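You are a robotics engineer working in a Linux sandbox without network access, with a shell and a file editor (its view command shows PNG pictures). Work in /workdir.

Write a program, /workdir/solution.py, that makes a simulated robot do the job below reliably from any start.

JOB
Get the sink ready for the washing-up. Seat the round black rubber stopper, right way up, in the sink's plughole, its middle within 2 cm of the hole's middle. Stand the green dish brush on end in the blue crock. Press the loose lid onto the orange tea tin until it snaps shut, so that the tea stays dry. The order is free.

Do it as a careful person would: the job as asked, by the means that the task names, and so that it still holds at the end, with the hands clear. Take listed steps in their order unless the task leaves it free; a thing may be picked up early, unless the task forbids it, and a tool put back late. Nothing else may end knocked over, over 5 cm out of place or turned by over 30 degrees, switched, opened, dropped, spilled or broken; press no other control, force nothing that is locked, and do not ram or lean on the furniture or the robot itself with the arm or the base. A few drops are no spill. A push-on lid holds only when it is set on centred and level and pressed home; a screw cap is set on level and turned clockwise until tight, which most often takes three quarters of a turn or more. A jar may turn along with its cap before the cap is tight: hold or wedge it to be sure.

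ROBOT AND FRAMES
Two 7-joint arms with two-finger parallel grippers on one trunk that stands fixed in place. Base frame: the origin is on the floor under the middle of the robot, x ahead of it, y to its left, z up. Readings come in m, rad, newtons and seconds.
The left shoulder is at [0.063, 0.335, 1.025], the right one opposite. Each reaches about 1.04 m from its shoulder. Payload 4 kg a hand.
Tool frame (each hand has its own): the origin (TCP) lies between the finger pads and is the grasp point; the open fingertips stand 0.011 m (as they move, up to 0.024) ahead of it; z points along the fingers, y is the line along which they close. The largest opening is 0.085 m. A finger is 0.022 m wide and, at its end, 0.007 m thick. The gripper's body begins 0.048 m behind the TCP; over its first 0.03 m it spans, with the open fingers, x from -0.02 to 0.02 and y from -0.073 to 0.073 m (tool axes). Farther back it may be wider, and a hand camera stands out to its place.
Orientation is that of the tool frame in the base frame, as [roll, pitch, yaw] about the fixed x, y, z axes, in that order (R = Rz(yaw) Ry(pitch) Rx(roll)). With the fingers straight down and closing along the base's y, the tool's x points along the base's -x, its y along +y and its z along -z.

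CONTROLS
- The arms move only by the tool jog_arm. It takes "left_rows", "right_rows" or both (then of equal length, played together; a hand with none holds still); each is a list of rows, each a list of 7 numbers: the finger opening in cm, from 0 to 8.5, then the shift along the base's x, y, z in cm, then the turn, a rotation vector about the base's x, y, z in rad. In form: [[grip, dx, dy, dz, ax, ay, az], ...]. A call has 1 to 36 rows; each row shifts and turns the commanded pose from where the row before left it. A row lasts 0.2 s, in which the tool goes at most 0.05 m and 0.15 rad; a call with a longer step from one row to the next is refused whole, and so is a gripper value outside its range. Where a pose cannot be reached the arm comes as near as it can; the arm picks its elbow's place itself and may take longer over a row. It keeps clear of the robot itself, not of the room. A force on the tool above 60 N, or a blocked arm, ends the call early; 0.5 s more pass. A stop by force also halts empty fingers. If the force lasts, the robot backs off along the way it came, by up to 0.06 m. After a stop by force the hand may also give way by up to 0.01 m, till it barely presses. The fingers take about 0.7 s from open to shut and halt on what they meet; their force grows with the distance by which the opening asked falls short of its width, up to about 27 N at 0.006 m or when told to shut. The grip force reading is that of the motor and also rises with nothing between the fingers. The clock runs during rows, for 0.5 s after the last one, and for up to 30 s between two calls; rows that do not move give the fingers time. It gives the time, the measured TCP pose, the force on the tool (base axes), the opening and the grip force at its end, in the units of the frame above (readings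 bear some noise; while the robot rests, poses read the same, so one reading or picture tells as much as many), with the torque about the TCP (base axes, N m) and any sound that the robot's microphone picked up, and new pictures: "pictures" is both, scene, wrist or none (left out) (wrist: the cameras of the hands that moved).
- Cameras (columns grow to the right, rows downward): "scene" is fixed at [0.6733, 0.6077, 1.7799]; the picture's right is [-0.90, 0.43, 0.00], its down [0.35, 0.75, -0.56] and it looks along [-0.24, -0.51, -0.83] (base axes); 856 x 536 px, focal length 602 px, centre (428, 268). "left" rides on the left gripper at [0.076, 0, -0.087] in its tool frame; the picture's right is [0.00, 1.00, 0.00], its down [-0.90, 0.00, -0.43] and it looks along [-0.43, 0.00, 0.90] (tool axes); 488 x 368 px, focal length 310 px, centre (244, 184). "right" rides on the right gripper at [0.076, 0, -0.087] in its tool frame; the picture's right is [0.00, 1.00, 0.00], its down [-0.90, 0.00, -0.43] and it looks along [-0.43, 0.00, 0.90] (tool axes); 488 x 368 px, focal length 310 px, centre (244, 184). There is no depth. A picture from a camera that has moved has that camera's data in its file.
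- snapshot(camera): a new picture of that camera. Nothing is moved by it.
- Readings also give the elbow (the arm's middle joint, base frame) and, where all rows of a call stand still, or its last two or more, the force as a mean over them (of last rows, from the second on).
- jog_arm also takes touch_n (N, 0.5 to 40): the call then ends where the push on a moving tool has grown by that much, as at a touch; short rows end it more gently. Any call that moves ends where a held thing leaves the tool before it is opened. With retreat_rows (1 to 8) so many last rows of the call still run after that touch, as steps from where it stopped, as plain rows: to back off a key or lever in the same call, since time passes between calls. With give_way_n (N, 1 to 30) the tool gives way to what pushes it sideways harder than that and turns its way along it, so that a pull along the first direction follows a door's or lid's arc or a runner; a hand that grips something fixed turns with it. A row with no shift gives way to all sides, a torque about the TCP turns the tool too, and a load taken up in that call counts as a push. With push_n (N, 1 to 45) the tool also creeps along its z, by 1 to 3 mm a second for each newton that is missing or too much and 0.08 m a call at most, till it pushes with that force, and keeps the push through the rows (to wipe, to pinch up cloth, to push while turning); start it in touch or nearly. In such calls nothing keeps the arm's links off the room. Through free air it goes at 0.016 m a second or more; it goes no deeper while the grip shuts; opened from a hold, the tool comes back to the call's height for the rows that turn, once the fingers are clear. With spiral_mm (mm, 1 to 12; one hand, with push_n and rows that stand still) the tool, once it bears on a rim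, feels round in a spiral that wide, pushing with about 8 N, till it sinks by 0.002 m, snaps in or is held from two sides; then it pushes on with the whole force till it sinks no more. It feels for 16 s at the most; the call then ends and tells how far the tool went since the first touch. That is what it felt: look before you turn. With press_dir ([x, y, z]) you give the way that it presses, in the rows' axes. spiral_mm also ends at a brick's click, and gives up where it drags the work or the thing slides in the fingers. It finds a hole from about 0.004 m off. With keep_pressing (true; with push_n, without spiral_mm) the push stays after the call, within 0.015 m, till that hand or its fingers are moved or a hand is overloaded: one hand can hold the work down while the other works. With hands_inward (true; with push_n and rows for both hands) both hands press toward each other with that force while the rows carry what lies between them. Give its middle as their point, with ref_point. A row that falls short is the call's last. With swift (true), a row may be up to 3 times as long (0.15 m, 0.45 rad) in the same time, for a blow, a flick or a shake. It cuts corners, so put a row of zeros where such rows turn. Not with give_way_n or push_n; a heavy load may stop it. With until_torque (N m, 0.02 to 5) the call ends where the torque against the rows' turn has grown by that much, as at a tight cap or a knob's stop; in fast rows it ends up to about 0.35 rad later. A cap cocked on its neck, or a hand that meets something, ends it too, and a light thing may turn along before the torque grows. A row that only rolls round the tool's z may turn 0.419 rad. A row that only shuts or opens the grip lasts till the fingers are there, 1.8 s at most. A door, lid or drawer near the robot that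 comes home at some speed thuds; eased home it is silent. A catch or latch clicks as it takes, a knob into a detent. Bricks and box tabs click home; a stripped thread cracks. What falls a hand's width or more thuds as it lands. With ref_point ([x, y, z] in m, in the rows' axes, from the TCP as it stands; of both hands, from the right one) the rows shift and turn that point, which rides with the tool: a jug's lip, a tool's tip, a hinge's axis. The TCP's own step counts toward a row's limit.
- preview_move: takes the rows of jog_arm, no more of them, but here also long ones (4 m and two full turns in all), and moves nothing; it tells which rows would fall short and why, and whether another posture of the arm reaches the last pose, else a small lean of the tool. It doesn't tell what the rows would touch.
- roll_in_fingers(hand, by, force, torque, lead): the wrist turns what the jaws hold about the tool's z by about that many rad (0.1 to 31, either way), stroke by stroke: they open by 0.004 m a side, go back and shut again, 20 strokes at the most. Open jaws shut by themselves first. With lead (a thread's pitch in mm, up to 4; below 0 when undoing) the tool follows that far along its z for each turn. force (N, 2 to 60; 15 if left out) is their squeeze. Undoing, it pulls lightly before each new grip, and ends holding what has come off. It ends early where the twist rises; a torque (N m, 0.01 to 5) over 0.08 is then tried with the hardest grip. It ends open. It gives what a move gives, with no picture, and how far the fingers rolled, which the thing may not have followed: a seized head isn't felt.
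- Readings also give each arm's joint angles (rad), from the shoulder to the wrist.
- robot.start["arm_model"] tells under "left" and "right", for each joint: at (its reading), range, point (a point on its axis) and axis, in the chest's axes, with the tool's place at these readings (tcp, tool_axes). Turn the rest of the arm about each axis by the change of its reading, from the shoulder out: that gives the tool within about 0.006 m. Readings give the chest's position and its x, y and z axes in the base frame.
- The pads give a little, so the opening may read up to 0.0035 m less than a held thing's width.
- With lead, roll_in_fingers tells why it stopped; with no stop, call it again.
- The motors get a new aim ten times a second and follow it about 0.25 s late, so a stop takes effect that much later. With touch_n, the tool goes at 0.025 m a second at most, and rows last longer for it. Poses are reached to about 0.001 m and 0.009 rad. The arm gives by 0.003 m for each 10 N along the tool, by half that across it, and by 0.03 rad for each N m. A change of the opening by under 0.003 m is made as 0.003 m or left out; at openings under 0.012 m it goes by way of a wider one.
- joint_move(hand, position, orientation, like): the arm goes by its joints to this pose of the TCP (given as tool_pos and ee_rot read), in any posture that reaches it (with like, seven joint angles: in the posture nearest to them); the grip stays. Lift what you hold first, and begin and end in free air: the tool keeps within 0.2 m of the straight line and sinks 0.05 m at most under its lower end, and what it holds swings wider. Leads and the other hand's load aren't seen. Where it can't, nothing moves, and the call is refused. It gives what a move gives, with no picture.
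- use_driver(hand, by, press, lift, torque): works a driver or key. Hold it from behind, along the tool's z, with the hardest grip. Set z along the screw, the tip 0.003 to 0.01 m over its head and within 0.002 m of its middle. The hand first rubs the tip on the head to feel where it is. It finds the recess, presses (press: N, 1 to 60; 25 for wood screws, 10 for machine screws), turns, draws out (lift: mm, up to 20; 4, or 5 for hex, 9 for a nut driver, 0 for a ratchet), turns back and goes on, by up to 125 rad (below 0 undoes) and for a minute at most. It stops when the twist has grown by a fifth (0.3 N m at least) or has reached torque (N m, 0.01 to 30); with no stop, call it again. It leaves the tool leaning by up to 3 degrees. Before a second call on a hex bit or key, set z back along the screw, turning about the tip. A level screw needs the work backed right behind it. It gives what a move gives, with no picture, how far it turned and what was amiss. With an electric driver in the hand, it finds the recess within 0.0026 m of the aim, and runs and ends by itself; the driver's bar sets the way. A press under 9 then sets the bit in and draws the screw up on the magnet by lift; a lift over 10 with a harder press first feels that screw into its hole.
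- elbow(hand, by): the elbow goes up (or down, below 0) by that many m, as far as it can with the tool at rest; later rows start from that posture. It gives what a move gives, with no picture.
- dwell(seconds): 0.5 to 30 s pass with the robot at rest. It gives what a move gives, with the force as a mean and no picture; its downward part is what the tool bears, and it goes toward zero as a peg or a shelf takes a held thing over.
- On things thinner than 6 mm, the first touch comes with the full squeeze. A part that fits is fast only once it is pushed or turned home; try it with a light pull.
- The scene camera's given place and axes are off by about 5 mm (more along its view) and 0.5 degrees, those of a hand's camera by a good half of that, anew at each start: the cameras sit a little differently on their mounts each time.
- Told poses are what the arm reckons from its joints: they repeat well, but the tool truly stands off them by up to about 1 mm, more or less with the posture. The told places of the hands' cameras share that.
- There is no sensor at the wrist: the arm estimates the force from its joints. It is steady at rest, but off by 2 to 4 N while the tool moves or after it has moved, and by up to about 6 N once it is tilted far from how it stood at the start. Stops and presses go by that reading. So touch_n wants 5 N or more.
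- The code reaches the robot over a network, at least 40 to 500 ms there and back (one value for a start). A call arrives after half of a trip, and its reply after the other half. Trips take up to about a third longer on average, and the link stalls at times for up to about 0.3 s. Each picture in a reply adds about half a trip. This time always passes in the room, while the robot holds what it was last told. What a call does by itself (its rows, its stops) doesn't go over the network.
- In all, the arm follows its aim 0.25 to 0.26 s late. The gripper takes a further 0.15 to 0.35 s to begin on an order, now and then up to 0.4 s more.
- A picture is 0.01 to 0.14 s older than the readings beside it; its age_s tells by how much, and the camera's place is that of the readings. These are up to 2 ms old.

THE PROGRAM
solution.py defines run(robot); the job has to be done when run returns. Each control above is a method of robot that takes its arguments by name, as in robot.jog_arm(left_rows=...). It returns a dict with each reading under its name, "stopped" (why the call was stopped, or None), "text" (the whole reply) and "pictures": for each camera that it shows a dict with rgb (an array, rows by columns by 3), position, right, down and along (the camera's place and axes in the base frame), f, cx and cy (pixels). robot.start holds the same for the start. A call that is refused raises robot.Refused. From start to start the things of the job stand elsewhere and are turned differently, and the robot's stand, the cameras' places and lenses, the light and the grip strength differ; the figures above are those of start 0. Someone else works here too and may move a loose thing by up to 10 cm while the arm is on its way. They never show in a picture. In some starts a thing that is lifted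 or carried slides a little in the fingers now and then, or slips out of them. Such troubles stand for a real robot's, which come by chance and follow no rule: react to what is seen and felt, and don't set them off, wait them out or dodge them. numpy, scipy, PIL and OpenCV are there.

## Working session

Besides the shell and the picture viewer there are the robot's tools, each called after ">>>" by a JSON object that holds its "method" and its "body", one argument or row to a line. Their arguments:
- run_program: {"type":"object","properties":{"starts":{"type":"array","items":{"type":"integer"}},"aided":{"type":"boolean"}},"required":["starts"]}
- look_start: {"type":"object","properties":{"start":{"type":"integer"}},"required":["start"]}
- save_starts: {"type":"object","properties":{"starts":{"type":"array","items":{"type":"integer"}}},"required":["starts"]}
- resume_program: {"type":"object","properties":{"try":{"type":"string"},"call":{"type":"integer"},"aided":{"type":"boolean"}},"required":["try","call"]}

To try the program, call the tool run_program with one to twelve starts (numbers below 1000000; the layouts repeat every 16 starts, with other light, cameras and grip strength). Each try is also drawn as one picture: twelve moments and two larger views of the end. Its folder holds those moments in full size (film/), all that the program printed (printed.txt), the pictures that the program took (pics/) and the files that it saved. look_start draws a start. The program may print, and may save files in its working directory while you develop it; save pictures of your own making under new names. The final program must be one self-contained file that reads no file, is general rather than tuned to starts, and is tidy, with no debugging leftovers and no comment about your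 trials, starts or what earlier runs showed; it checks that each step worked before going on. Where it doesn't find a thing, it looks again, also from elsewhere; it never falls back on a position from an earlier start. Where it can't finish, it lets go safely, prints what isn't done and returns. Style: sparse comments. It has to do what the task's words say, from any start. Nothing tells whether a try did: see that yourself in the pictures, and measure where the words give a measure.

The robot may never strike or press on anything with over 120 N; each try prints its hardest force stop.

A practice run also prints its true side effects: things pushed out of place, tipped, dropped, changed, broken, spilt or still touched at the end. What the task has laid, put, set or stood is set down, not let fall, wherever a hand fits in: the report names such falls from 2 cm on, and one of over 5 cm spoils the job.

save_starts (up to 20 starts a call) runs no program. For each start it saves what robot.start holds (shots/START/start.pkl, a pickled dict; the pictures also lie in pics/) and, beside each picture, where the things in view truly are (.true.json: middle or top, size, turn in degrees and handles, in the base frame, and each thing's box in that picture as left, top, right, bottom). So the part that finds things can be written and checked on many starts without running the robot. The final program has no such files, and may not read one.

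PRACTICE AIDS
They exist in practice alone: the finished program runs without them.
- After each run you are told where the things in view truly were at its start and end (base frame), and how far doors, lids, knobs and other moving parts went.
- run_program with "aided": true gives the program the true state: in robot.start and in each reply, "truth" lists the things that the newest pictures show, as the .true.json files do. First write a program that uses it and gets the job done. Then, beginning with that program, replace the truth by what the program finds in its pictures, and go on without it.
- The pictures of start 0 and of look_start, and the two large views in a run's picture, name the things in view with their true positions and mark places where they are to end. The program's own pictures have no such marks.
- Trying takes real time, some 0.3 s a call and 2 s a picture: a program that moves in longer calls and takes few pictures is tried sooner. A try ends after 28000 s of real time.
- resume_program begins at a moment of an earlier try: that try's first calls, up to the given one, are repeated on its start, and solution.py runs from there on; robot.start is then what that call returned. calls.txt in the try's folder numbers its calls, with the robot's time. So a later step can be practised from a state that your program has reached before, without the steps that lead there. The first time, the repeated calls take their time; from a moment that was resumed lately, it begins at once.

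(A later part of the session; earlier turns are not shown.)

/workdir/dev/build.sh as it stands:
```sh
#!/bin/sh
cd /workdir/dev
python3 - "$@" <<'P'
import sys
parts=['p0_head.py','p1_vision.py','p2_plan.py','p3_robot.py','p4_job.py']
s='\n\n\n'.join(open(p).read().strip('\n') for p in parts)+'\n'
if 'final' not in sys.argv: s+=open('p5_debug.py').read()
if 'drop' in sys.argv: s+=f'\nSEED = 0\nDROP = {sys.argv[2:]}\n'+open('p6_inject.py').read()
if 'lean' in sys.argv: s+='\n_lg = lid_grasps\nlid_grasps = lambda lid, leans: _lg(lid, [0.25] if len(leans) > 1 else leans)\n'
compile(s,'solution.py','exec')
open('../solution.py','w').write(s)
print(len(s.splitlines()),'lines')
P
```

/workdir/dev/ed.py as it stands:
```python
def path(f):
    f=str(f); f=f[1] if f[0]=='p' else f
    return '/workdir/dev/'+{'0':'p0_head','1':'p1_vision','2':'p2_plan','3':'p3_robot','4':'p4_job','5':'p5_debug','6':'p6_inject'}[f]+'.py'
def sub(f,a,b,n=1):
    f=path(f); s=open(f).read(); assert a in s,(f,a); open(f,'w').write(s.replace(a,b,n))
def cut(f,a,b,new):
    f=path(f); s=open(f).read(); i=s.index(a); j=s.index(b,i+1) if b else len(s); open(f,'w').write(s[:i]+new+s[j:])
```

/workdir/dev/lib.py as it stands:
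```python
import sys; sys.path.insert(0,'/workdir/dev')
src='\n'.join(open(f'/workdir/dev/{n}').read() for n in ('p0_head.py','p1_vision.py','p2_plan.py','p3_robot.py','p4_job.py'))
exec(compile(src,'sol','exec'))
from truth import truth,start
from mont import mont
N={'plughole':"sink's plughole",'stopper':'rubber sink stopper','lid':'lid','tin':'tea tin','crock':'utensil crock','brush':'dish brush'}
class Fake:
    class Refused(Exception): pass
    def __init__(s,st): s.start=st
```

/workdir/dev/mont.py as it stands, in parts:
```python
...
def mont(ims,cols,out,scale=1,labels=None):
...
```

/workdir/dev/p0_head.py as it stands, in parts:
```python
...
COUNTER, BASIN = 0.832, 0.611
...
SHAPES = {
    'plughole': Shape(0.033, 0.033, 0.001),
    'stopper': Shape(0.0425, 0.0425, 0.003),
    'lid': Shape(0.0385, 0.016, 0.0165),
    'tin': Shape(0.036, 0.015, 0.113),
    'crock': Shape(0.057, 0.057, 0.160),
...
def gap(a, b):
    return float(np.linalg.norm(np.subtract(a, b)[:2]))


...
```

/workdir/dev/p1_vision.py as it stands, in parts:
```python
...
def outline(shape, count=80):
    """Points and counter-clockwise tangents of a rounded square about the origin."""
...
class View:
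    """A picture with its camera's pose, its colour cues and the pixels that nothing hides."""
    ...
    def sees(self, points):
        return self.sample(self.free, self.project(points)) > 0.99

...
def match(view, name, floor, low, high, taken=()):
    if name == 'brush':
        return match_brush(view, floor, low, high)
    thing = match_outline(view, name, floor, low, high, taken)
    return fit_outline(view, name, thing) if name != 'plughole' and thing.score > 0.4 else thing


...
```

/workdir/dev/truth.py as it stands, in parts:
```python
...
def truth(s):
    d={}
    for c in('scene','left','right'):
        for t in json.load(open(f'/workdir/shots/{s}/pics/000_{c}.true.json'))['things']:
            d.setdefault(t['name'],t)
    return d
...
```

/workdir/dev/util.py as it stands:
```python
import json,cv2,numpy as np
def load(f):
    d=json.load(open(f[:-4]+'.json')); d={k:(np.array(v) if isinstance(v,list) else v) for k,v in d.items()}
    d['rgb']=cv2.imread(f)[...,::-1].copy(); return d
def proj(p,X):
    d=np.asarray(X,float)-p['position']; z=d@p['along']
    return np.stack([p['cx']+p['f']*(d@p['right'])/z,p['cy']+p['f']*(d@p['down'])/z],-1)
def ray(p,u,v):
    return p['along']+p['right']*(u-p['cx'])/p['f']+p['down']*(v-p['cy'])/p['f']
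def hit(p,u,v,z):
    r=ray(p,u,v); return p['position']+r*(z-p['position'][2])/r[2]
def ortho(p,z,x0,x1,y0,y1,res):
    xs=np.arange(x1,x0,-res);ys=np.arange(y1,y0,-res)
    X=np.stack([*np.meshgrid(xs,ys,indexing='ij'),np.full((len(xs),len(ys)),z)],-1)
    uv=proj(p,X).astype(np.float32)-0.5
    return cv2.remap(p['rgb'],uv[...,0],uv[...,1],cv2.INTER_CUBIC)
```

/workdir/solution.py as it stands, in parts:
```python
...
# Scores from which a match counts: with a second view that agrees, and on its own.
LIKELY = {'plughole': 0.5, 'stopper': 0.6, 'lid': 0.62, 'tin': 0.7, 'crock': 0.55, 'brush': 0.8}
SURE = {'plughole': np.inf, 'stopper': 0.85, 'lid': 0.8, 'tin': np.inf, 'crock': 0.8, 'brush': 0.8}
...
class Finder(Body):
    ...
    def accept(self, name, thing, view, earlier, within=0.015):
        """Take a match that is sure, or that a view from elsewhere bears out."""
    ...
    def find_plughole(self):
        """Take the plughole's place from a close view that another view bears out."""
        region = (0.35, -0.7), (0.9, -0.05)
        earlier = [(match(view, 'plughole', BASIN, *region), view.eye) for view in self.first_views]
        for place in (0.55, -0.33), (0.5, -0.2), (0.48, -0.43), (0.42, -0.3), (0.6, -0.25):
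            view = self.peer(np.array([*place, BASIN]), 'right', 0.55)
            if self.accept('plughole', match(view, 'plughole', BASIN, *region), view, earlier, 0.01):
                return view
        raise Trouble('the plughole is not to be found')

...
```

View /workdir/view/m.png

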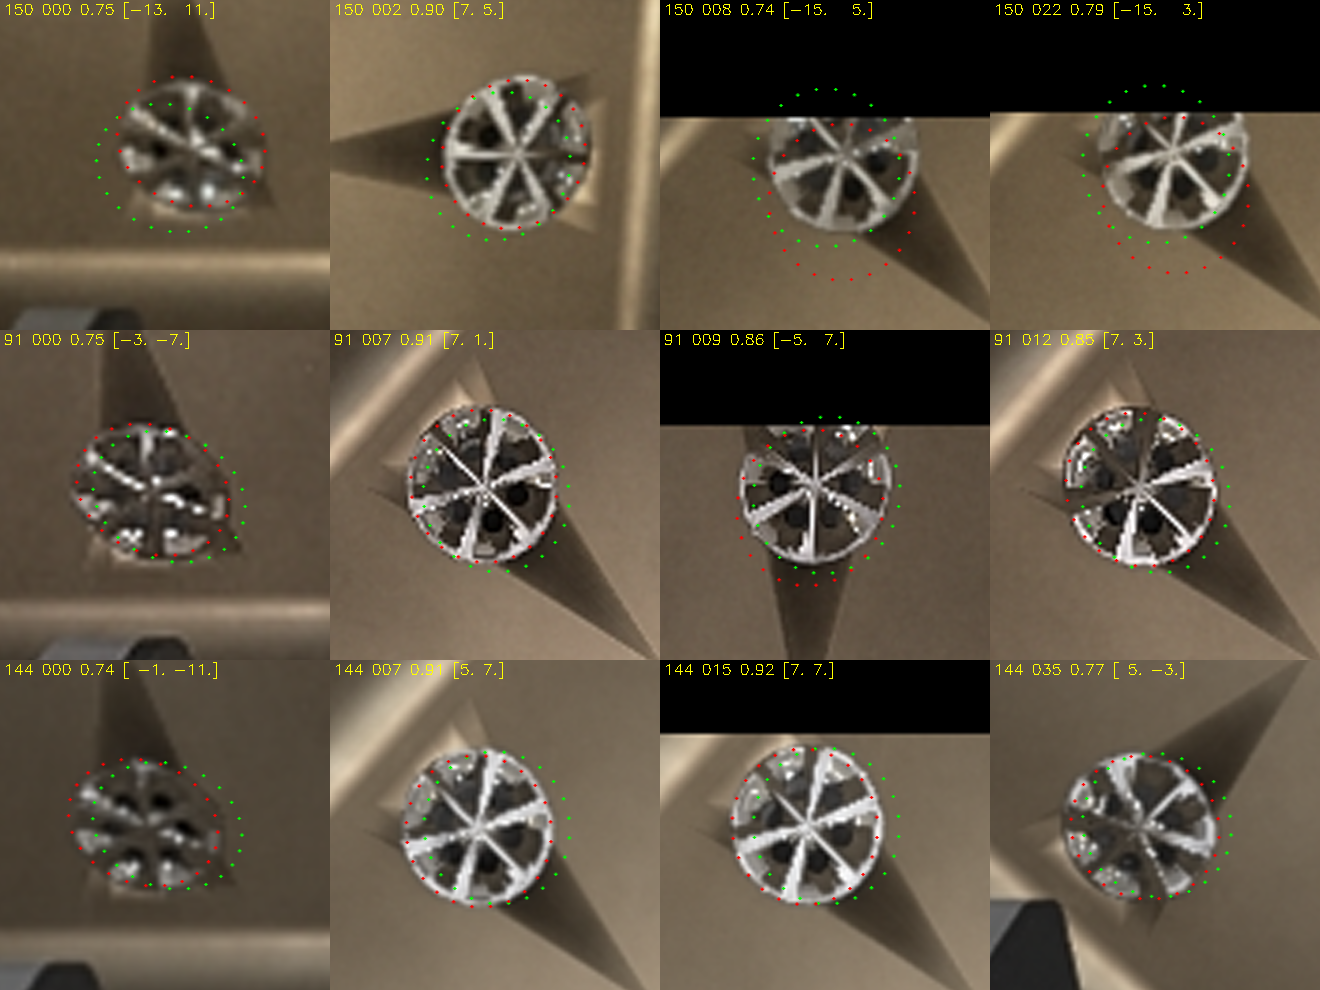

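```bash
cd /workdir/dev; cat > h2.py <<'E'
from data import *
import multiprocessing as mp
cv2.setNumThreads(1)
def one(D):
    s=int(D.split('start')[1]); T=np.array(truth(s%16)["sink's plughole"]['top'])
    fs=[f for f in sorted(glob.glob(D+'/pics/*right.png'))][:2]
    if len(fs)<2: return None
    reg=(0.35,-0.7),(0.9,-0.05)
    a,b=[View(load(f)) for f in fs]; l=View(load(D+'/pics/000_left.png'))
    if abs(b.eye[2]-1.16)>.12 or gap(b.eye,(.55,-.33))>.3: return None
    t=match(b,'plughole',BASIN,*reg); f=match(b,'plughole',BASIN,*reg,[(T,.07)])
    whole=b.sees(t.pos+1.6*outline(SHAPES['plughole'])[0]).all()
    first=[match(v,'plughole',BASIN,*reg) for v in (a,l)]
    return t.score,1000*gap(t.pos,T),whole,f.score,1000*min(gap(x.pos,t.pos) for x in first),1000*min(gap(x.pos,f.pos) for x in first)
Ds=sorted(glob.glob('/workdir/runs/01[1-9]_start*')+glob.glob('/workdir/runs/0[23][0259]_start*'))
A=np.array([r for r in mp.Pool(2).map(one,Ds) if r],float)
np.set_printoptions(suppress=True,linewidth=150); print(len(A),'score err whole falsescore agree falseagree'); print(np.percentile(A,[0,5,25,50,75,95,100],axis=0).round(2))
E
timeout 560 python3 h2.py
```

```text
multiprocessing.pool.RemoteTraceback: 
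"""
Traceback (most recent call last):
  File "/workdir/dev/h2.py", line 10, in one
    if abs(b.eye[2]-1.16)>.12 or gap(b.eye,(.55,-.33))>.3: return None
                                 ~~~^^^^^^^^^^^^^^^^^^
  File "sol", line 55, in gap
ValueError: operands could not be broadcast together with shapes (3,) (2,) 
"""

The above exception was the direct cause of the following exception:

Traceback (most recent call last):
  File "/workdir/dev/h2.py", line 16, in <module>
    A=np.array([r for r in mp.Pool(2).map(one,Ds) if r],float)
                           ~~~~~~~~~~~~~~^^^^^^^^
ValueError: operands could not be broadcast together with shapes (3,) (2,) 
```

```bash
cd /workdir/dev; sed -i 's/gap(b.eye,(.55,-.33))/gap(b.eye,(.55,-.33,0))/' h2.py; timeout 560 python3 h2.py 2>&1 | tail -12
```

```text
107 score err whole falsescore agree falseagree
[[  0.76   1.41   1.     0.49   0.    16.12]
 [  0.81   1.41   1.     0.5    2.    21.77]
 [  0.87   1.41   1.     0.52   4.   209.89]
 [  0.89   3.16   1.     0.53   6.   224.97]
 [  0.91   5.1    1.     0.56   8.94 276.95]
 [  0.93   7.62   1.     0.61  12.65 379.21]
 [  0.95   9.06   1.     0.64  20.88 455.21]]
```

```bash
cd /workdir/dev; python3 - <<'E'
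from ed import *
sub(4,"LIKELY = {'plughole': 0.5,","LIKELY = {'plughole': 0.68,")
sub(4,'''place from a close view that another view bears out."""''','''place from a close view of all of it that another view bears out."""''')
sub(4,'''            if self.accept('plughole', match(view, 'plughole', BASIN, *region), view, earlier, 0.01):
''','''            hole = match(view, 'plughole', BASIN, *region)
            whole = view.sees(hole.pos + 1.6 * outline(SHAPES['plughole'])[0]).all()
            if whole and self.accept('plughole', hole, view, earlier, 0.03):
''')
E
cd ..; sh dev/build.sh final; awk 'length>120' solution.py; cp solution.py dev/final_v5.py; grep -n "def find_plughole" -A 13 solution.py
```

```text
1373 lines
961:    def find_plughole(self):
962-        """Take the plughole's place from a close view of all of it that another view bears out."""
963-        region = (0.35, -0.7), (0.9, -0.05)
964-        earlier = [(match(view, 'plughole', BASIN, *region), view.eye) for view in self.first_views]
965-        for place in (0.55, -0.33), (0.5, -0.2), (0.48, -0.43), (0.42, -0.3), (0.6, -0.25):
966-            view = self.peer(np.array([*place, BASIN]), 'right', 0.55)
967-            hole = match(view, 'plughole', BASIN, *region)
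968-            whole = view.sees(hole.pos + 1.6 * outline(SHAPES['plughole'])[0]).all()
969-            if whole and self.accept('plughole', hole, view, earlier, 0.03):
970-                return view
971-        raise Trouble('the plughole is not to be found')
972-
973-    def search(self, names, floors, views=()):
974-        """Look around until each of the things is found; a doubtful match gets a closer look."""
```

>>> {"method": "run_program", "body": {
  "starts": [147,148,149,151,152,153,154,155,156,157,158,166]
}}

```text
start 147: the program ran to its end; ended at 293 s after 129 calls; force stops 0; side effects: none; picture: runs/036_start147/film.png
truly, at the start (base frame, m): rubber sink stopper middle [0.42, -0.22, 0.627], turned -90.0 degrees; sink's plughole top [0.639, -0.337, 0.612], turned -90.0 degrees; dish brush middle [0.668, 0.142, 0.851], turned -94.0 degrees; utensil crock middle [0.491, 0.224, 0.912], turned -25.0 degrees; tea tin middle [0.352, 0.295, 0.888], turned 92.0 degrees
truly, at the end (base frame, m): rubber sink stopper middle [0.638, -0.336, 0.627], turned 15.0 degrees; sink's plughole top [0.639, -0.337, 0.612], turned -90.0 degrees; dish brush middle [0.464, 0.201, 0.943], turned 37.0 degrees; utensil crock middle [0.491, 0.224, 0.912], turned -25.0 degrees; tea tin middle [0.35, 0.292, 0.888], turned 93.0 degrees; lid middle [0.35, 0.292, 0.939], turned -87.0 degrees
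truly, parts that move: tap spout turns from 0 (shut) to -50 (open) degrees: 0 at the start, 0 to 0 on the way, 0 at the end; tap lever turns from 0 (shut) to 36 (open) degrees: -0 at the start, -0 to -0 on the way, -0 at the end; tap heat collar turns from 0 (shut) to 40 (open) degrees: 0 at the start, 0 to 0 on the way, 0 at the end
Trying again: the stopper is not where it was

start 148: the program ran to its end; ended at 304 s after 135 calls; force stops 0; side effects: none; picture: runs/036_start148/film.png
truly, at the start (base frame, m): rubber sink stopper middle [0.42, -0.27, 0.627], turned -90.0 degrees; sink's plughole top [0.639, -0.387, 0.612], turned -90.0 degrees; dish brush middle [0.805, 0.132, 0.851], turned -136.0 degrees; utensil crock middle [0.513, -0.001, 0.912], turned 73.0 degrees; tea tin middle [0.591, 0.218, 0.888], turned -148.0 degrees; lid middle [0.48, 0.32, 0.841], turned -90.0 degrees
truly, at the end (base frame, m): rubber sink stopper middle [0.64, -0.386, 0.628], turned 165.0 degrees; sink's plughole top [0.639, -0.387, 0.612], turned -90.0 degrees; dish brush middle [0.478, -0.001, 0.942], turned -7.0 degrees; utensil crock middle [0.513, -0.001, 0.912], turned 73.0 degrees; tea tin middle [0.592, 0.222, 0.888], turned -148.0 degrees
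truly, parts that move: tap lever turns from 0 (shut) to 36 (open) degrees: -0 at the start, -0 to -0 on the way, -0 at the end

start 149: the program ran to its end; ended at 359 s after 149 calls; force stops 0; side effects: none; picture: runs/036_start149/film.png
truly, at the start (base frame, m): rubber sink stopper middle [0.42, -0.27, 0.627], turned -90.0 degrees; sink's plughole top [0.639, -0.387, 0.612], turned -90.0 degrees; dish brush middle [0.806, 0.125, 0.851], turned -151.0 degrees; utensil crock middle [0.352, -0.003, 0.912], turned 94.0 degrees; tea tin middle [0.424, 0.148, 0.888], turned 85.0 degrees; lid middle [0.48, 0.32, 0.841], turned -90.0 degrees
truly, at the end (base frame, m): rubber sink stopper middle [0.637, -0.386, 0.628], turned -164.0 degrees; sink's plughole top [0.639, -0.387, 0.612], turned -90.0 degrees; dish brush middle [0.359, -0.033, 0.94], turned 103.0 degrees; utensil crock middle [0.352, -0.003, 0.912], turned 94.0 degrees; tea tin middle [0.421, 0.145, 0.888], turned 85.0 degrees
truly, parts that move: tap spout turns from 0 (shut) to -50 (open) degrees: 0 at the start, 0 to 0 on the way, 0 at the end; tap lever turns from 0 (shut) to 36 (open) degrees: -0 at the start, -0 to -0 on the way, -0 at the end; tap heat collar turns from 0 (shut) to 40 (open) degrees: 0 at the start, 0 to 0 on the way, 0 at the end
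Trying again: the stopper is not where it was

start 151: the program ran to its end; ended at 315 s after 139 calls; force stops 0; side effects: none; picture: runs/036_start151/film.png
truly, at the start (base frame, m): rubber sink stopper middle [0.42, -0.27, 0.627], turned -90.0 degrees; sink's plughole top [0.639, -0.387, 0.612], turned -90.0 degrees; dish brush middle [0.739, 0.231, 0.851], turned 129.0 degrees; utensil crock middle [0.425, -0.034, 0.912], turned -50.0 degrees; tea tin middle [0.642, 0.077, 0.888], turned 86.0 degrees; lid middle [0.48, 0.32, 0.841], turned -90.0 degrees
truly, at the end (base frame, m): rubber sink stopper middle [0.639, -0.39, 0.63], turned 165.0 degrees; sink's plughole top [0.639, -0.387, 0.612], turned -90.0 degrees; dish brush middle [0.428, -0.068, 0.942], turned 88.0 degrees; utensil crock middle [0.425, -0.034, 0.912], turned -50.0 degrees; tea tin middle [0.646, 0.079, 0.888], turned 86.0 degrees
truly, parts that move: tap spout turns from 0 (shut) to -50 (open) degrees: 0 at the start, 0 to 0 on the way, 0 at the end; tap lever turns from 0 (shut) to 36 (open) degrees: -0 at the start, -0 to -0 on the way, -0 at the end; tap heat collar turns from 0 (shut) to 40 (open) degrees: 0 at the start, 0 to 0 on the way, 0 at the end

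start 152: the program ran to its end; ended at 247 s after 114 calls; force stops 0; side effects: none; picture: runs/036_start152/film.png
truly, at the start (base frame, m): rubber sink stopper middle [0.42, -0.27, 0.627], turned -90.0 degrees; sink's plughole top [0.639, -0.387, 0.612], turned -90.0 degrees; dish brush middle [0.795, 0.223, 0.851], turned -39.0 degrees; utensil crock middle [0.367, 0.005, 0.912], turned -93.0 degrees; tea tin middle [0.35, 0.131, 0.888], turned 96.0 degrees; lid middle [0.48, 0.32, 0.841], turned -90.0 degrees
truly, at the end (base frame, m): rubber sink stopper middle [0.64, -0.387, 0.629], turned -135.0 degrees; sink's plughole top [0.639, -0.387, 0.612], turned -90.0 degrees; dish brush middle [0.387, 0.034, 0.943], turned -119.0 degrees; utensil crock middle [0.367, 0.005, 0.912], turned -93.0 degrees; tea tin middle [0.354, 0.135, 0.888], turned 95.0 degrees
truly, parts that move: tap spout turns from 0 (shut) to -50 (open) degrees: 0 at the start, 0 to 0 on the way, 0 at the end; tap lever turns from 0 (shut) to 36 (open) degrees: -0 at the start, -0 to -0 on the way, -0 at the end; tap heat collar turns from 0 (shut) to 40 (open) degrees: 0 at the start, 0 to 0 on the way, 0 at the end

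start 153: the program ran to its end; ended at 334 s after 138 calls; force stops 0; side effects: none; picture: runs/036_start153/film.png
truly, at the start (base frame, m): rubber sink stopper middle [0.42, -0.22, 0.627], turned -90.0 degrees; sink's plughole top [0.639, -0.337, 0.612], turned -90.0 degrees; dish brush middle [0.688, 0.318, 0.851], turned 166.0 degrees; utensil crock middle [0.502, 0.142, 0.912], turned 48.0 degrees; tea tin middle [0.327, 0.313, 0.888], turned 46.0 degrees; tap spout middle [0.783, -0.32, 1.132], turned to 0.0 degrees (shut 0.0, open -50.0)
truly, at the end (base frame, m): rubber sink stopper middle [0.638, -0.338, 0.628], turned -165.0 degrees; sink's plughole top [0.639, -0.337, 0.612], turned -90.0 degrees; dish brush middle [0.488, 0.175, 0.943], turned -63.0 degrees; utensil crock middle [0.502, 0.142, 0.912], turned 48.0 degrees; tea tin middle [0.322, 0.313, 0.888], turned 46.0 degrees; lid middle [0.322, 0.313, 0.939], turned -44.0 degrees
truly, parts that move: tap spout turns from 0 (shut) to -50 (open) degrees: 0 at the start, 0 to 0 on the way, 0 at the end; tap lever turns from 0 (shut) to 36 (open) degrees: -0 at the start, -0 to -0 on the way, -0 at the end

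start 154: the program ran to its end; ended at 388 s after 167 calls; force stops 0; side effects: none; picture: runs/036_start154/film.png
truly, at the start (base frame, m): rubber sink stopper middle [0.646, -0.278, 0.627], turned -8.0 degrees; sink's plughole top [0.639, -0.387, 0.612], turned -90.0 degrees; dish brush middle [0.765, 0.113, 0.851], turned -102.0 degrees; utensil crock middle [0.365, -0.07, 0.912], turned 142.0 degrees; tea tin middle [0.367, 0.218, 0.888], turned -62.0 degrees; lid middle [0.48, 0.32, 0.841], turned -90.0 degrees
truly, at the end (base frame, m): rubber sink stopper middle [0.637, -0.387, 0.627], turned -8.0 degrees; sink's plughole top [0.639, -0.387, 0.612], turned -90.0 degrees; dish brush middle [0.372, -0.1, 0.94], turned 97.0 degrees; utensil crock middle [0.365, -0.07, 0.912], turned 142.0 degrees; tea tin middle [0.363, 0.219, 0.888], turned -62.0 degrees; lid middle [0.363, 0.219, 0.939], turned -62.0 degrees
truly, parts that move: tap spout turns from 0 (shut) to -50 (open) degrees: 0 at the start, 0 to 0 on the way, 0 at the end; tap lever turns from 0 (shut) to 36 (open) degrees: -0 at the start, -0 to -0 on the way, -0 at the end
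Trying again: it slipped out of the fingers

start 155: the program ran to its end; ended at 357 s after 153 calls; force stops 0; side effects: none; picture: runs/036_start155/film.png
truly, at the start (base frame, m): rubber sink stopper middle [0.47, -0.22, 0.627], turned -90.0 degrees; sink's plughole top [0.689, -0.337, 0.612], turned -90.0 degrees; dish brush middle [0.824, 0.264, 0.851], turned 169.0 degrees; utensil crock middle [0.386, 0.147, 0.912], turned 45.0 degrees; tea tin middle [0.673, 0.417, 0.888], turned 170.0 degrees; lid middle [0.53, 0.37, 0.841], turned -90.0 degrees
truly, at the end (base frame, m): rubber sink stopper middle [0.692, -0.334, 0.627], turned 165.0 degrees; sink's plughole top [0.689, -0.337, 0.612], turned -90.0 degrees; dish brush middle [0.39, 0.176, 0.94], turned -89.0 degrees; utensil crock middle [0.386, 0.147, 0.912], turned 45.0 degrees
truly, parts that move: tap spout turns from 0 (shut) to -50 (open) degrees: 0 at the start, 0 to 0 on the way, 0 at the end; tap lever turns from 0 (shut) to 36 (open) degrees: -0 at the start, -0 to -0 on the way, -0 at the end; tap heat collar turns from 0 (shut) to 40 (open) degrees: 0 at the start, 0 to 0 on the way, 0 at the end
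Trying again: the brush is not where it was

start 156: the program ran to its end; ended at 337 s after 143 calls; force stops 0; side effects: none; picture: runs/036_start156/film.png
truly, at the start (base frame, m): rubber sink stopper middle [0.42, -0.22, 0.627], turned -90.0 degrees; sink's plughole top [0.639, -0.337, 0.612], turned -90.0 degrees; dish brush middle [0.598, 0.19, 0.851], turned 178.0 degrees; utensil crock middle [0.382, 0.196, 0.912], turned -123.0 degrees; tea tin middle [0.359, 0.41, 0.888], turned -128.0 degrees; lid middle [0.48, 0.37, 0.841], turned -90.0 degrees
truly, at the end (base frame, m): rubber sink stopper middle [0.636, -0.336, 0.628], turned 165.0 degrees; sink's plughole top [0.639, -0.337, 0.612], turned -90.0 degrees; dish brush middle [0.388, 0.16, 0.943], turned 98.0 degrees; utensil crock middle [0.382, 0.196, 0.912], turned -123.0 degrees; tea tin middle [0.359, 0.414, 0.888], turned -128.0 degrees; lid middle [0.359, 0.414, 0.939], turned -128.0 degrees
truly, parts that move: tap spout turns from 0 (shut) to -50 (open) degrees: 0 at the start, 0 to 0 on the way, 0 at the end; tap lever turns from 0 (shut) to 36 (open) degrees: -0 at the start, -0 to -0 on the way, -0 at the end; tap heat collar turns from 0 (shut) to 40 (open) degrees: 0 at the start, 0 to 0 on the way, 0 at the end

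start 157: the program ran to its end; ended at 297 s after 135 calls; force stops 0; side effects: none; picture: runs/036_start157/film.png
truly, at the start (base frame, m): rubber sink stopper middle [0.47, -0.27, 0.627], turned -90.0 degrees; sink's plughole top [0.689, -0.387, 0.612], turned -90.0 degrees; dish brush middle [0.782, 0.002, 0.851], turned -100.0 degrees; utensil crock middle [0.425, 0.142, 0.912], turned -66.0 degrees; tea tin middle [0.65, 0.392, 0.888], turned 98.0 degrees
truly, at the end (base frame, m): rubber sink stopper middle [0.687, -0.387, 0.628], turned 165.0 degrees; sink's plughole top [0.689, -0.387, 0.612], turned -90.0 degrees; dish brush middle [0.39, 0.132, 0.943], turned 16.0 degrees; utensil crock middle [0.425, 0.142, 0.912], turned -66.0 degrees; tea tin middle [0.653, 0.395, 0.888], turned 98.0 degrees

start 158: the program ran to its end; ended at 260 s after 113 calls; force stops 0; side effects: none; picture: runs/036_start158/film.png
truly, at the start (base frame, m): rubber sink stopper middle [0.42, -0.22, 0.627], turned -90.0 degrees; sink's plughole top [0.639, -0.337, 0.612], turned -90.0 degrees; dish brush middle [0.772, -0.037, 0.851], turned 12.0 degrees; utensil crock middle [0.361, 0.148, 0.912], turned 35.0 degrees; tea tin middle [0.318, 0.308, 0.888], turned 23.0 degrees; lid middle [0.48, 0.37, 0.841], turned -90.0 degrees
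truly, at the end (base frame, m): rubber sink stopper middle [0.637, -0.339, 0.628], turned 165.0 degrees; sink's plughole top [0.639, -0.337, 0.612], turned -90.0 degrees; dish brush middle [0.368, 0.115, 0.942], turned 106.0 degrees; utensil crock middle [0.361, 0.148, 0.912], turned 35.0 degrees; tea tin middle [0.313, 0.309, 0.888], turned 24.0 degrees; lid middle [0.313, 0.309, 0.939], turned -66.0 degrees
truly, parts that move: tap spout turns from 0 (shut) to -50 (open) degrees: 0 at the start, 0 to 0 on the way, 0 at the end; tap lever turns from 0 (shut) to 36 (open) degrees: -0 at the start, -0 to -0 on the way, -0 at the end; tap heat collar turns from 0 (shut) to 40 (open) degrees: 0 at the start, 0 to 0 on the way, 0 at the end

start 166: the program ran to its end; ended at 326 s after 146 calls; force stops 0; side effects: none; picture: runs/036_start166/film.png
truly, at the start (base frame, m): rubber sink stopper middle [0.42, -0.22, 0.627], turned -90.0 degrees; sink's plughole top [0.639, -0.337, 0.612], turned -90.0 degrees; dish brush middle [0.711, 0.132, 0.851], turned -42.0 degrees; utensil crock middle [0.333, 0.201, 0.912], turned 124.0 degrees; tea tin middle [0.621, 0.308, 0.888], turned 161.0 degrees; lid middle [0.48, 0.37, 0.841], turned -90.0 degrees
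truly, at the end (base frame, m): rubber sink stopper middle [0.642, -0.337, 0.629], turned 105.0 degrees; sink's plughole top [0.639, -0.337, 0.612], turned -90.0 degrees; dish brush middle [0.339, 0.165, 0.943], turned 99.0 degrees; utensil crock middle [0.333, 0.201, 0.912], turned 124.0 degrees; tea tin middle [0.622, 0.304, 0.888], turned 161.0 degrees
truly, parts that move: tap spout turns from 0 (shut) to -50 (open) degrees: 0 at the start, 0 to 0 on the way, 0 at the end; tap lever turns from 0 (shut) to 36 (open) degrees: -0 at the start, -0 to -0 on the way, -0 at the end
```

```bash
cd /workdir; python3 - <<'E'
import cv2,glob,numpy as np
ims=[]
for d in sorted(glob.glob('/workdir/runs/036_start*')):
    f=cv2.imread(d+'/film.png'); c=f[600:1000,0:640]
    c=cv2.resize(c,(400,250),interpolation=cv2.INTER_AREA); cv2.putText(c,d[-3:],(5,22),0,.7,(0,255,255),2); ims.append(c)
cv2.imwrite('/workdir/view/m.png',np.vstack([np.hstack(ims[i:i+3]) for i in range(0,12,3)]))
E
ls runs/036_start155/pics/*.png | xargs -n1 basename | tr '\n' ' '; echo; ls runs/036_start154/pics/*.png | xargs -n1 basename | tr '\n' ' '; cmp solution.py runs/036_start155/solution.py && echo same
```

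```text
000_left.png 000_right.png 000_scene.png 002_right.png 008_left.png 012_right.png 021_right.png 040_right.png 049_left.png 056_left.png 059_left.png 071_left.png 080_left.png 094_left.png 100_left.png 104_left.png 109_left.png 115_left.png 119_left.png 144_left.png 150_left.png 153_left.png 173_right.png 177_right.png 182_right.png 
000_left.png 000_right.png 000_scene.png 002_right.png 006_left.png 010_right.png 021_right.png 039_right.png 046_left.png 051_left.png 054_left.png 064_left.png 074_left.png 087_left.png 093_right.png 097_right.png 113_right.png 115_left.png 125_left.png 128_left.png 149_left.png 156_left.png 160_left.png 178_right.png 184_right.png 188_right.png same
```

View /workdir/view/m.png

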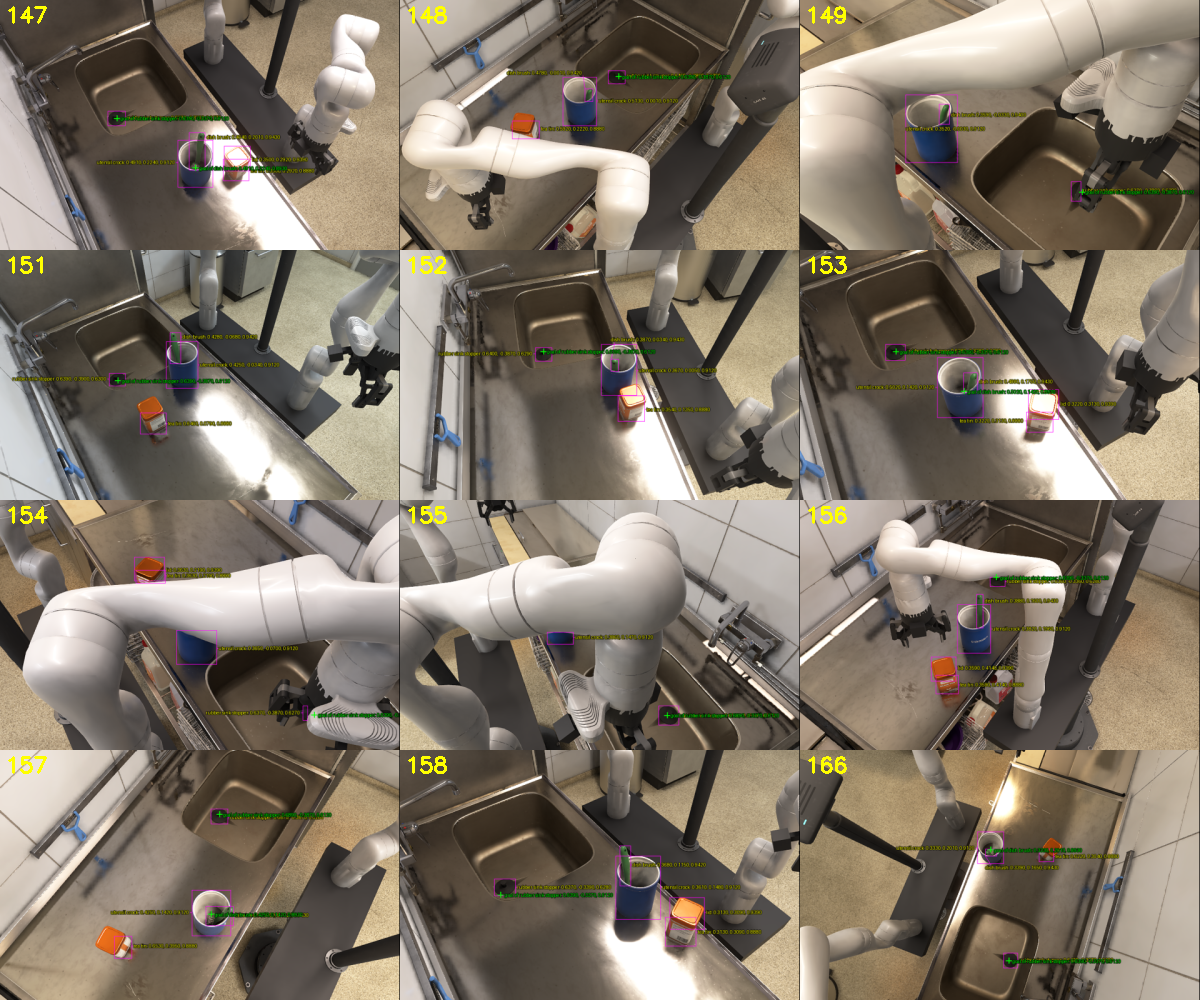

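```bash
cd /workdir; python3 - <<'E'
import cv2,glob,sys
sys.path.insert(0,'dev'); from mont import mont
R='runs/036_start'
l149=[f for f in sorted(glob.glob(R+'149/pics/*.png'))]
fs=[R+'155/pics/144_left.png',R+'155/pics/182_right.png',l149[-1],R+'154/pics/097_right.png',R+'154/pics/113_right.png',R+'154/pics/115_left.png']
mont([cv2.imread(f) for f in fs],3,'view/m.png',0.8,[f[14:17]+' '+f.split('/')[-1] for f in fs])
E
sed -n '72,100p' runs/036_start154/calls.txt | awk '{printf "%s:%s ", $1,substr($4,1,5)}'
```

```text
72:joint 73:joint 74:snaps 75:jog_a 76:jog_a 77:snaps 78:jog_a 79:jog_a 80:jog_a 81:jog_a 82:jog_a 83:jog_a 84:jog_a 85:jog_a 86:jog_a 87:jog_a 88:jog_a 89:joint 90:joint 91:snaps 92:joint 93:snaps 94:joint 95:joint 96:joint 97:joint 98:joint 99:joint 100:joint 
```

View /workdir/view/m.png

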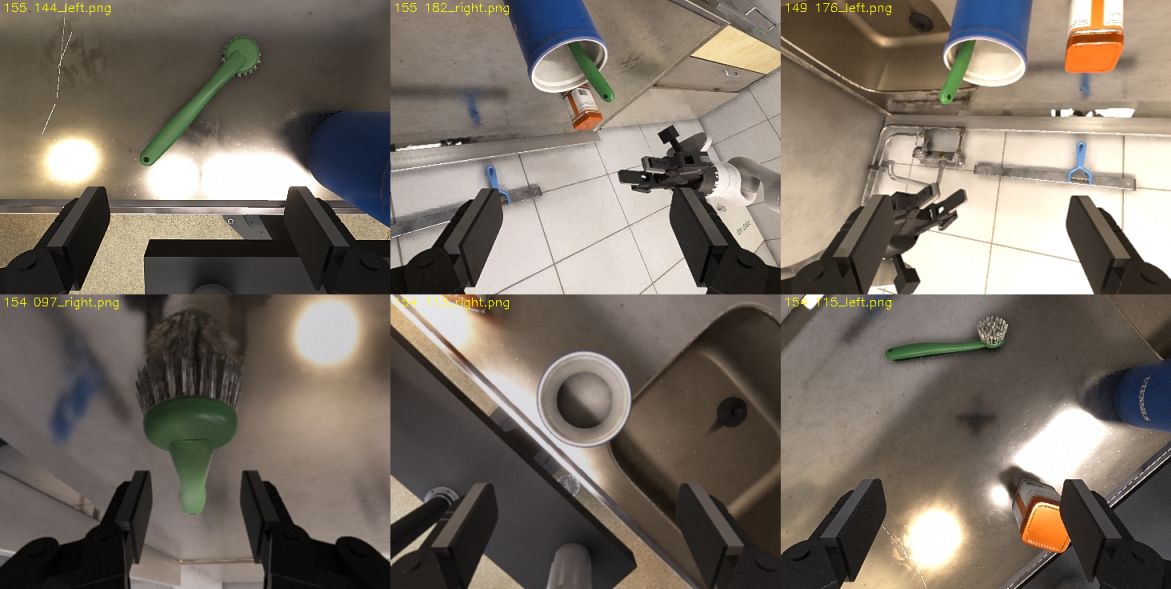

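>>> {"method": "run_program", "body": {
  "starts": [159,160,161,162]
}}

```text
start 159: the program ran to its end; ended at 313 s after 135 calls; force stops 0; side effects: none; picture: runs/037_start159/film.png
truly, at the start (base frame, m): rubber sink stopper middle [0.37, -0.17, 0.627], turned -90.0 degrees; sink's plughole top [0.589, -0.287, 0.612], turned -90.0 degrees; dish brush middle [0.555, 0.05, 0.851], turned 88.0 degrees; utensil crock middle [0.396, 0.212, 0.912], turned -159.0 degrees; tea tin middle [0.473, 0.525, 0.888], turned -50.0 degrees; tap spout middle [0.733, -0.27, 1.132], turned to 0.0 degrees (shut 0.0, open -50.0); lid middle [0.43, 0.42, 0.841], turned -90.0 degrees
truly, at the end (base frame, m): rubber sink stopper middle [0.59, -0.29, 0.627], turned 73.0 degrees; sink's plughole top [0.589, -0.287, 0.612], turned -90.0 degrees; dish brush middle [0.398, 0.176, 0.943], turned 83.0 degrees; utensil crock middle [0.396, 0.212, 0.912], turned -159.0 degrees; tea tin middle [0.469, 0.524, 0.888], turned -50.0 degrees; lid middle [0.469, 0.524, 0.939], turned -50.0 degrees
truly, parts that move: tap spout turns from 0 (shut) to -50 (open) degrees: 0 at the start, 0 to 0 on the way, 0 at the end; tap lever turns from 0 (shut) to 36 (open) degrees: -0 at the start, -0 to -0 on the way, -0 at the end; tap heat collar turns from 0 (shut) to 40 (open) degrees: 0 at the start, 0 to 0 on the way, 0 at the end
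Trying again: the stopper is not where it was

start 160: the program ran to its end; ended at 300 s after 117 calls; force stops 0; side effects: none; picture: runs/037_start160/film.png
truly, at the start (base frame, m): rubber sink stopper middle [0.47, -0.22, 0.627], turned -90.0 degrees; sink's plughole top [0.689, -0.337, 0.612], turned -90.0 degrees; dish brush middle [0.699, 0.24, 0.851], turned 76.0 degrees; utensil crock middle [0.377, 0.115, 0.912], turned -161.0 degrees; tea tin middle [0.591, 0.207, 0.888], turned 90.0 degrees
truly, at the end (base frame, m): rubber sink stopper middle [0.688, -0.336, 0.628], turned 164.0 degrees; sink's plughole top [0.689, -0.337, 0.612], turned -90.0 degrees; dish brush middle [0.379, 0.079, 0.943], turned 92.0 degrees; utensil crock middle [0.377, 0.115, 0.912], turned -161.0 degrees; tea tin middle [0.589, 0.204, 0.888], turned 90.0 degrees
truly, parts that move: tap spout turns from 0 (shut) to -50 (open) degrees: 0 at the start, 0 to 0 on the way, 0 at the end
Trying again: the stopper is not where it was

start 161: the program ran to its end; ended at 238 s after 115 calls; force stops 0; side effects: none; picture: runs/037_start161/film.png
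truly, at the start (base frame, m): rubber sink stopper middle [0.42, -0.22, 0.627], turned -90.0 degrees; sink's plughole top [0.639, -0.337, 0.612], turned -90.0 degrees; dish brush middle [0.702, 0.18, 0.851], turned 13.0 degrees; utensil crock middle [0.619, 0.011, 0.912], turned 1.0 degrees; tea tin middle [0.619, 0.414, 0.888], turned 104.0 degrees
truly, at the end (base frame, m): rubber sink stopper middle [0.637, -0.334, 0.628], turned -165.0 degrees; sink's plughole top [0.639, -0.337, 0.612], turned -90.0 degrees; dish brush middle [0.596, 0.033, 0.941], turned -46.0 degrees; utensil crock middle [0.619, 0.011, 0.912], turned 1.0 degrees; tea tin middle [0.621, 0.417, 0.888], turned 104.0 degrees
truly, parts that move: tap spout turns from 0 (shut) to -50 (open) degrees: 0 at the start, 0 to 0 on the way, 0 at the end; tap lever turns from 0 (shut) to 36 (open) degrees: -0 at the start, -0 to -0 on the way, -0 at the end; tap heat collar turns from 0 (shut) to 40 (open) degrees: 0 at the start, 0 to 0 on the way, 0 at the end

start 162: the program ran to its end; ended at 317 s after 145 calls; force stops 0; side effects: none; picture: runs/037_start162/film.png
truly, at the start (base frame, m): rubber sink stopper middle [0.42, -0.17, 0.627], turned -90.0 degrees; sink's plughole top [0.639, -0.287, 0.612], turned -90.0 degrees; dish brush middle [0.857, 0.199, 0.851], turned -130.0 degrees; utensil crock middle [0.361, 0.287, 0.912], turned -100.0 degrees; tea tin middle [0.616, 0.35, 0.888], turned -74.0 degrees
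truly, at the end (base frame, m): dish brush middle [0.357, 0.317, 0.94], turned -85.0 degrees; utensil crock middle [0.361, 0.287, 0.912], turned -100.0 degrees; tea tin middle [0.62, 0.348, 0.888], turned -74.0 degrees
truly, parts that move: tap spout turns from 0 (shut) to -50 (open) degrees: 0 at the start, 0 to 0 on the way, 0 at the end; tap lever turns from 0 (shut) to 36 (open) degrees: -0 at the start, -0 to -0 on the way, -0 at the end; tap heat collar turns from 0 (shut) to 40 (open) degrees: 0 at the start, 0 to 0 on the way, 0 at the end
```

```bash
cd /workdir; cmp solution.py dev/final_v5.py && echo same; grep -nE "open\(|truth|pickle|print\(|import " solution.py; grep -nE "^\s*#" solution.py | cut -c1-140; python3 - <<'E'
import cv2,glob,numpy as np
ims=[]
for d in sorted(glob.glob('/workdir/runs/037_start*')):
    f=cv2.imread(d+'/film.png'); c=f[600:1000,0:640]
    c=cv2.resize(c,(480,300),interpolation=cv2.INTER_AREA); cv2.putText(c,d[-3:],(5,22),0,.7,(0,255,255),2); ims.append(c)
cv2.imwrite('/workdir/view/m.png',np.vstack([np.hstack(ims[i:i+2]) for i in range(0,4,2)])); print('montage ok')
E
```

```text
same
2:from collections import namedtuple
3:from contextlib import suppress
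4:from itertools import product
6:import cv2
7:import numpy as np
8:from scipy.ndimage import map_coordinates
9:from scipy.optimize import least_squares
10:from scipy.spatial.transform import Rotation as Rot
1353:                print(f'Trying again: {trouble}')
1370:            print(f'Not done: {aim}')
19:# Between two places the whole arm and its load stay this high above the counter.
30:# pos is the middle of the thing's foot. A brush's yaw points to its head, and it is flat when on its back.
75:# ---------------------------------------------------------------- vision
175:# Edges of the open finger pad on the +y side, in the tool frame.
267:        # The sides that face the camera show the skirt and its mirror image.
320:        # On its back, the bristles hide the green of the head.
404:# ---------------------------------------------------------------- planning
559:# ---------------------------------------------------------------- moving and looking
823:# ---------------------------------------------------------------- the job
825:# Scores from which a match counts: with a second view that agrees, and on its own.
828:# Places to look at, from the plughole.
834:# Places along the brush, from its middle toward its head.
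837:# Ways to set the lid on: the quarter turn of the hand, and the side of the corner that is hooked first.
841:# held tells how the thing will sit in the tool frame.
montage ok
```

View /workdir/view/m.png

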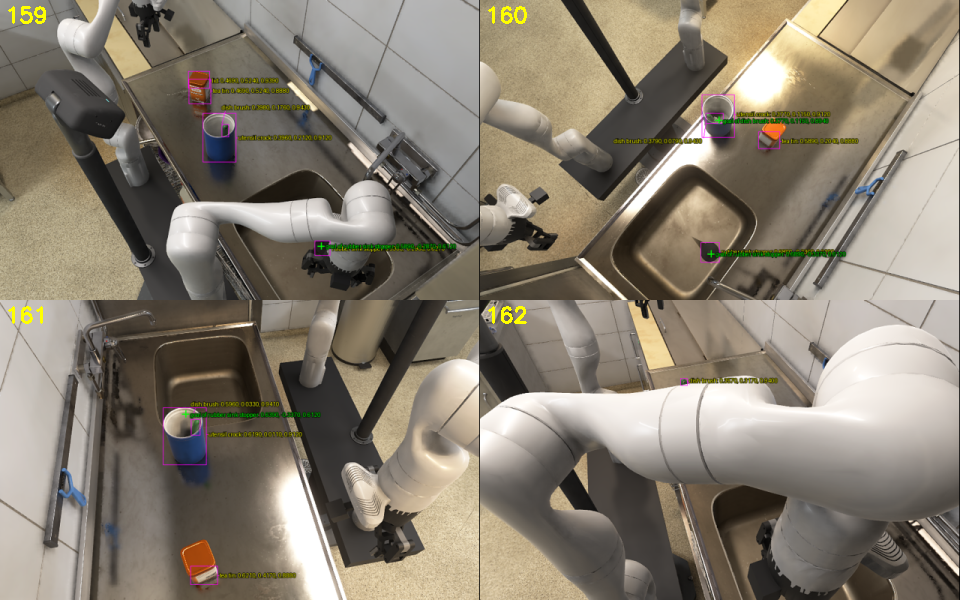

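```bash
cd /workdir; cmp solution.py dev/final_v5.py && echo same; ls runs/037_start162 runs/037_start162/pics runs/037_start162/film; cat runs/037_start162/printed.txt; cat runs/037_start162/calls.txt | cut -c1-150
```

```text
same
runs/037_start162:
calls.txt
film
film.png
pics
printed.txt
solution.py

runs/037_start162/film:
00_0s.png
01_22s.png
02_39s.png
03_67s.png
04_92s.png
05_113s.png
06_131s.png
07_155s.png
08_192s.png
09_230s.png
10_272s.png
11_317s.png

runs/037_start162/pics:
000_left.json
000_left.png
000_right.json
000_right.png
000_scene.json
000_scene.png
007_right.json
007_right.png
013_left.json
013_left.png
016_left.json
016_left.png
018_left.json
018_left.png
021_right.json
021_right.png
031_right.json
031_right.png
050_right.json
050_right.png
059_left.json
059_left.png
066_left.json
066_left.png
069_left.json
069_left.png
079_left.json
079_left.png
090_left.json
090_left.png
100_left.json
100_left.png
106_left.json
106_left.png
110_left.json
110_left.png
130_left.json
130_left.png
137_left.json
137_left.png
140_left.json
140_left.png
162_right.json
162_right.png
165_right.json
165_right.png
171_right.json
171_right.png
1 4.5 s joint_move
2 8.3 s joint_move
3 11.0 s joint_move
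4 13.7 s joint_move
5 13.8 s snapshot
6 21.9 s joint_move
7 25.2 s joint_move
8 28.5 s joint_move
9 28.6 s snapshot
10 33.6 s joint_move
11 33.7 s snapshot
12 36.3 s joint_move
13 36.4 s snapshot
14 39.2 s joint_move
15 39.3 s snapshot
16 42.0 s joint_move
17 43.9 s joint_move
18 45.6 s joint_move
19 47.4 s jog_arm
20 60.6 s jog_arm
21 66.5 s jog_arm
22 66.6 s snapshot
23 67.5 s jog_arm
24 68.3 s jog_arm
25 69.1 s jog_arm
26 69.9 s jog_arm
27 71.9 s jog_arm
28 73.7 s jog_arm
29 74.9 s jog_arm
30 81.4 s jog_arm
31 83.4 s jog_arm
32 85.4 s jog_arm
33 86.2 s jog_arm
34 92.0 s jog_arm
35 94.0 s jog_arm
36 95.8 s jog_arm
37 97.0 s jog_arm
38 97.1 s snapshot
39 98.2 s jog_arm
40 99.9 s jog_arm
41 102.1 s jog_arm
42 103.9 s jog_arm
43 107.0 s joint_move
44 109.1 s joint_move
45 109.2 s snapshot
46 113.2 s joint_move
47 115.2 s joint_move
48 119.1 s joint_move
49 122.4 s joint_move
50 122.5 s snapshot
51 130.7 s jog_arm
52 130.8 s snapshot
53 131.7 s jog_arm
54 132.5 s jog_arm
55 134.5 s jog_arm
56 136.1 s jog_arm
57 137.3 s jog_arm
58 138.4 s jog_arm
59 140.7 s jog_arm
60 143.0 s joint_move
61 143.1 s snapshot
62 145.0 s jog_arm
63 146.6 s jog_arm
64 148.6 s jog_arm
65 150.0 s jog_arm
66 151.4 s jog_arm
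67 153.4 s jog_arm
68 154.8 s jog_arm
69 156.0 s jog_arm
70 156.1 s snapshot
71 158.4 s jog_arm
72 159.2 s jog_arm
73 161.2 s jog_arm
74 163.8 s jog_arm
75 164.8 s jog_arm
76 165.8 s jog_arm
77 168.0 s jog_arm
78 171.2 s joint_move
79 171.3 s snapshot
80 174.4 s joint_move
81 176.4 s joint_move
82 179.4 s joint_move
83 181.3 s joint_move
84 181.4 s snapshot
85 183.2 s jog_arm
86 191.9 s jog_arm
87 192.1 s snapshot
88 192.9 s jog_arm
89 193.7 s jog_arm
90 195.7 s jog_arm
91 197.5 s jog_arm
92 198.7 s jog_arm
93 201.0 s jog_arm
94 202.7 s jog_arm
95 205.5 s joint_move
96 208.2 s joint_move
97 215.8 s jog_arm
98 218.2 s jog_arm
99 220.0 s jog_arm
100 221.1 s jog_arm
101 223.5 s jog_arm
102 225.3 s jog_arm
103 229.7 s joint_move
104 229.8 s snapshot
105 231.6 s joint_move
106 233.4 s joint_move
107 239.5 s joint_move
108 241.8 s joint_move
109 243.8 s joint_move
110 244.1 s snapshot
111 245.9 s jog_arm
112 253.7 s jog_arm
113 253.8 s snapshot
114 254.6 s jog_arm
115 255.6 s jog_arm
116 257.8 s jog_arm
117 259.4 s jog_arm
118 260.6 s jog_arm
119 261.9 s jog_arm
120 263.5 s jog_arm
121 267.6 s joint_move
122 271.6 s joint_move
123 275.5 s joint_move
124 278.1 s joint_move
125 284.0 s joint_move
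126 287.6 s joint_move
127 291.2 s joint_move
128 291.3 s snapshot
129 292.3 s jog_arm
130 300.9 s jog_arm
131 301.0 s snapshot
132 302.9 s jog_arm
133 303.9 s jog_arm
134 304.8 s jog_arm
135 306.1 s jog_arm
136 306.2 s snapshot
137 308.1 s jog_arm
138 310.3 s joint_move
139 312.2 s joint_move
140 314.7 s joint_move
141 317.0 s joint_move
```

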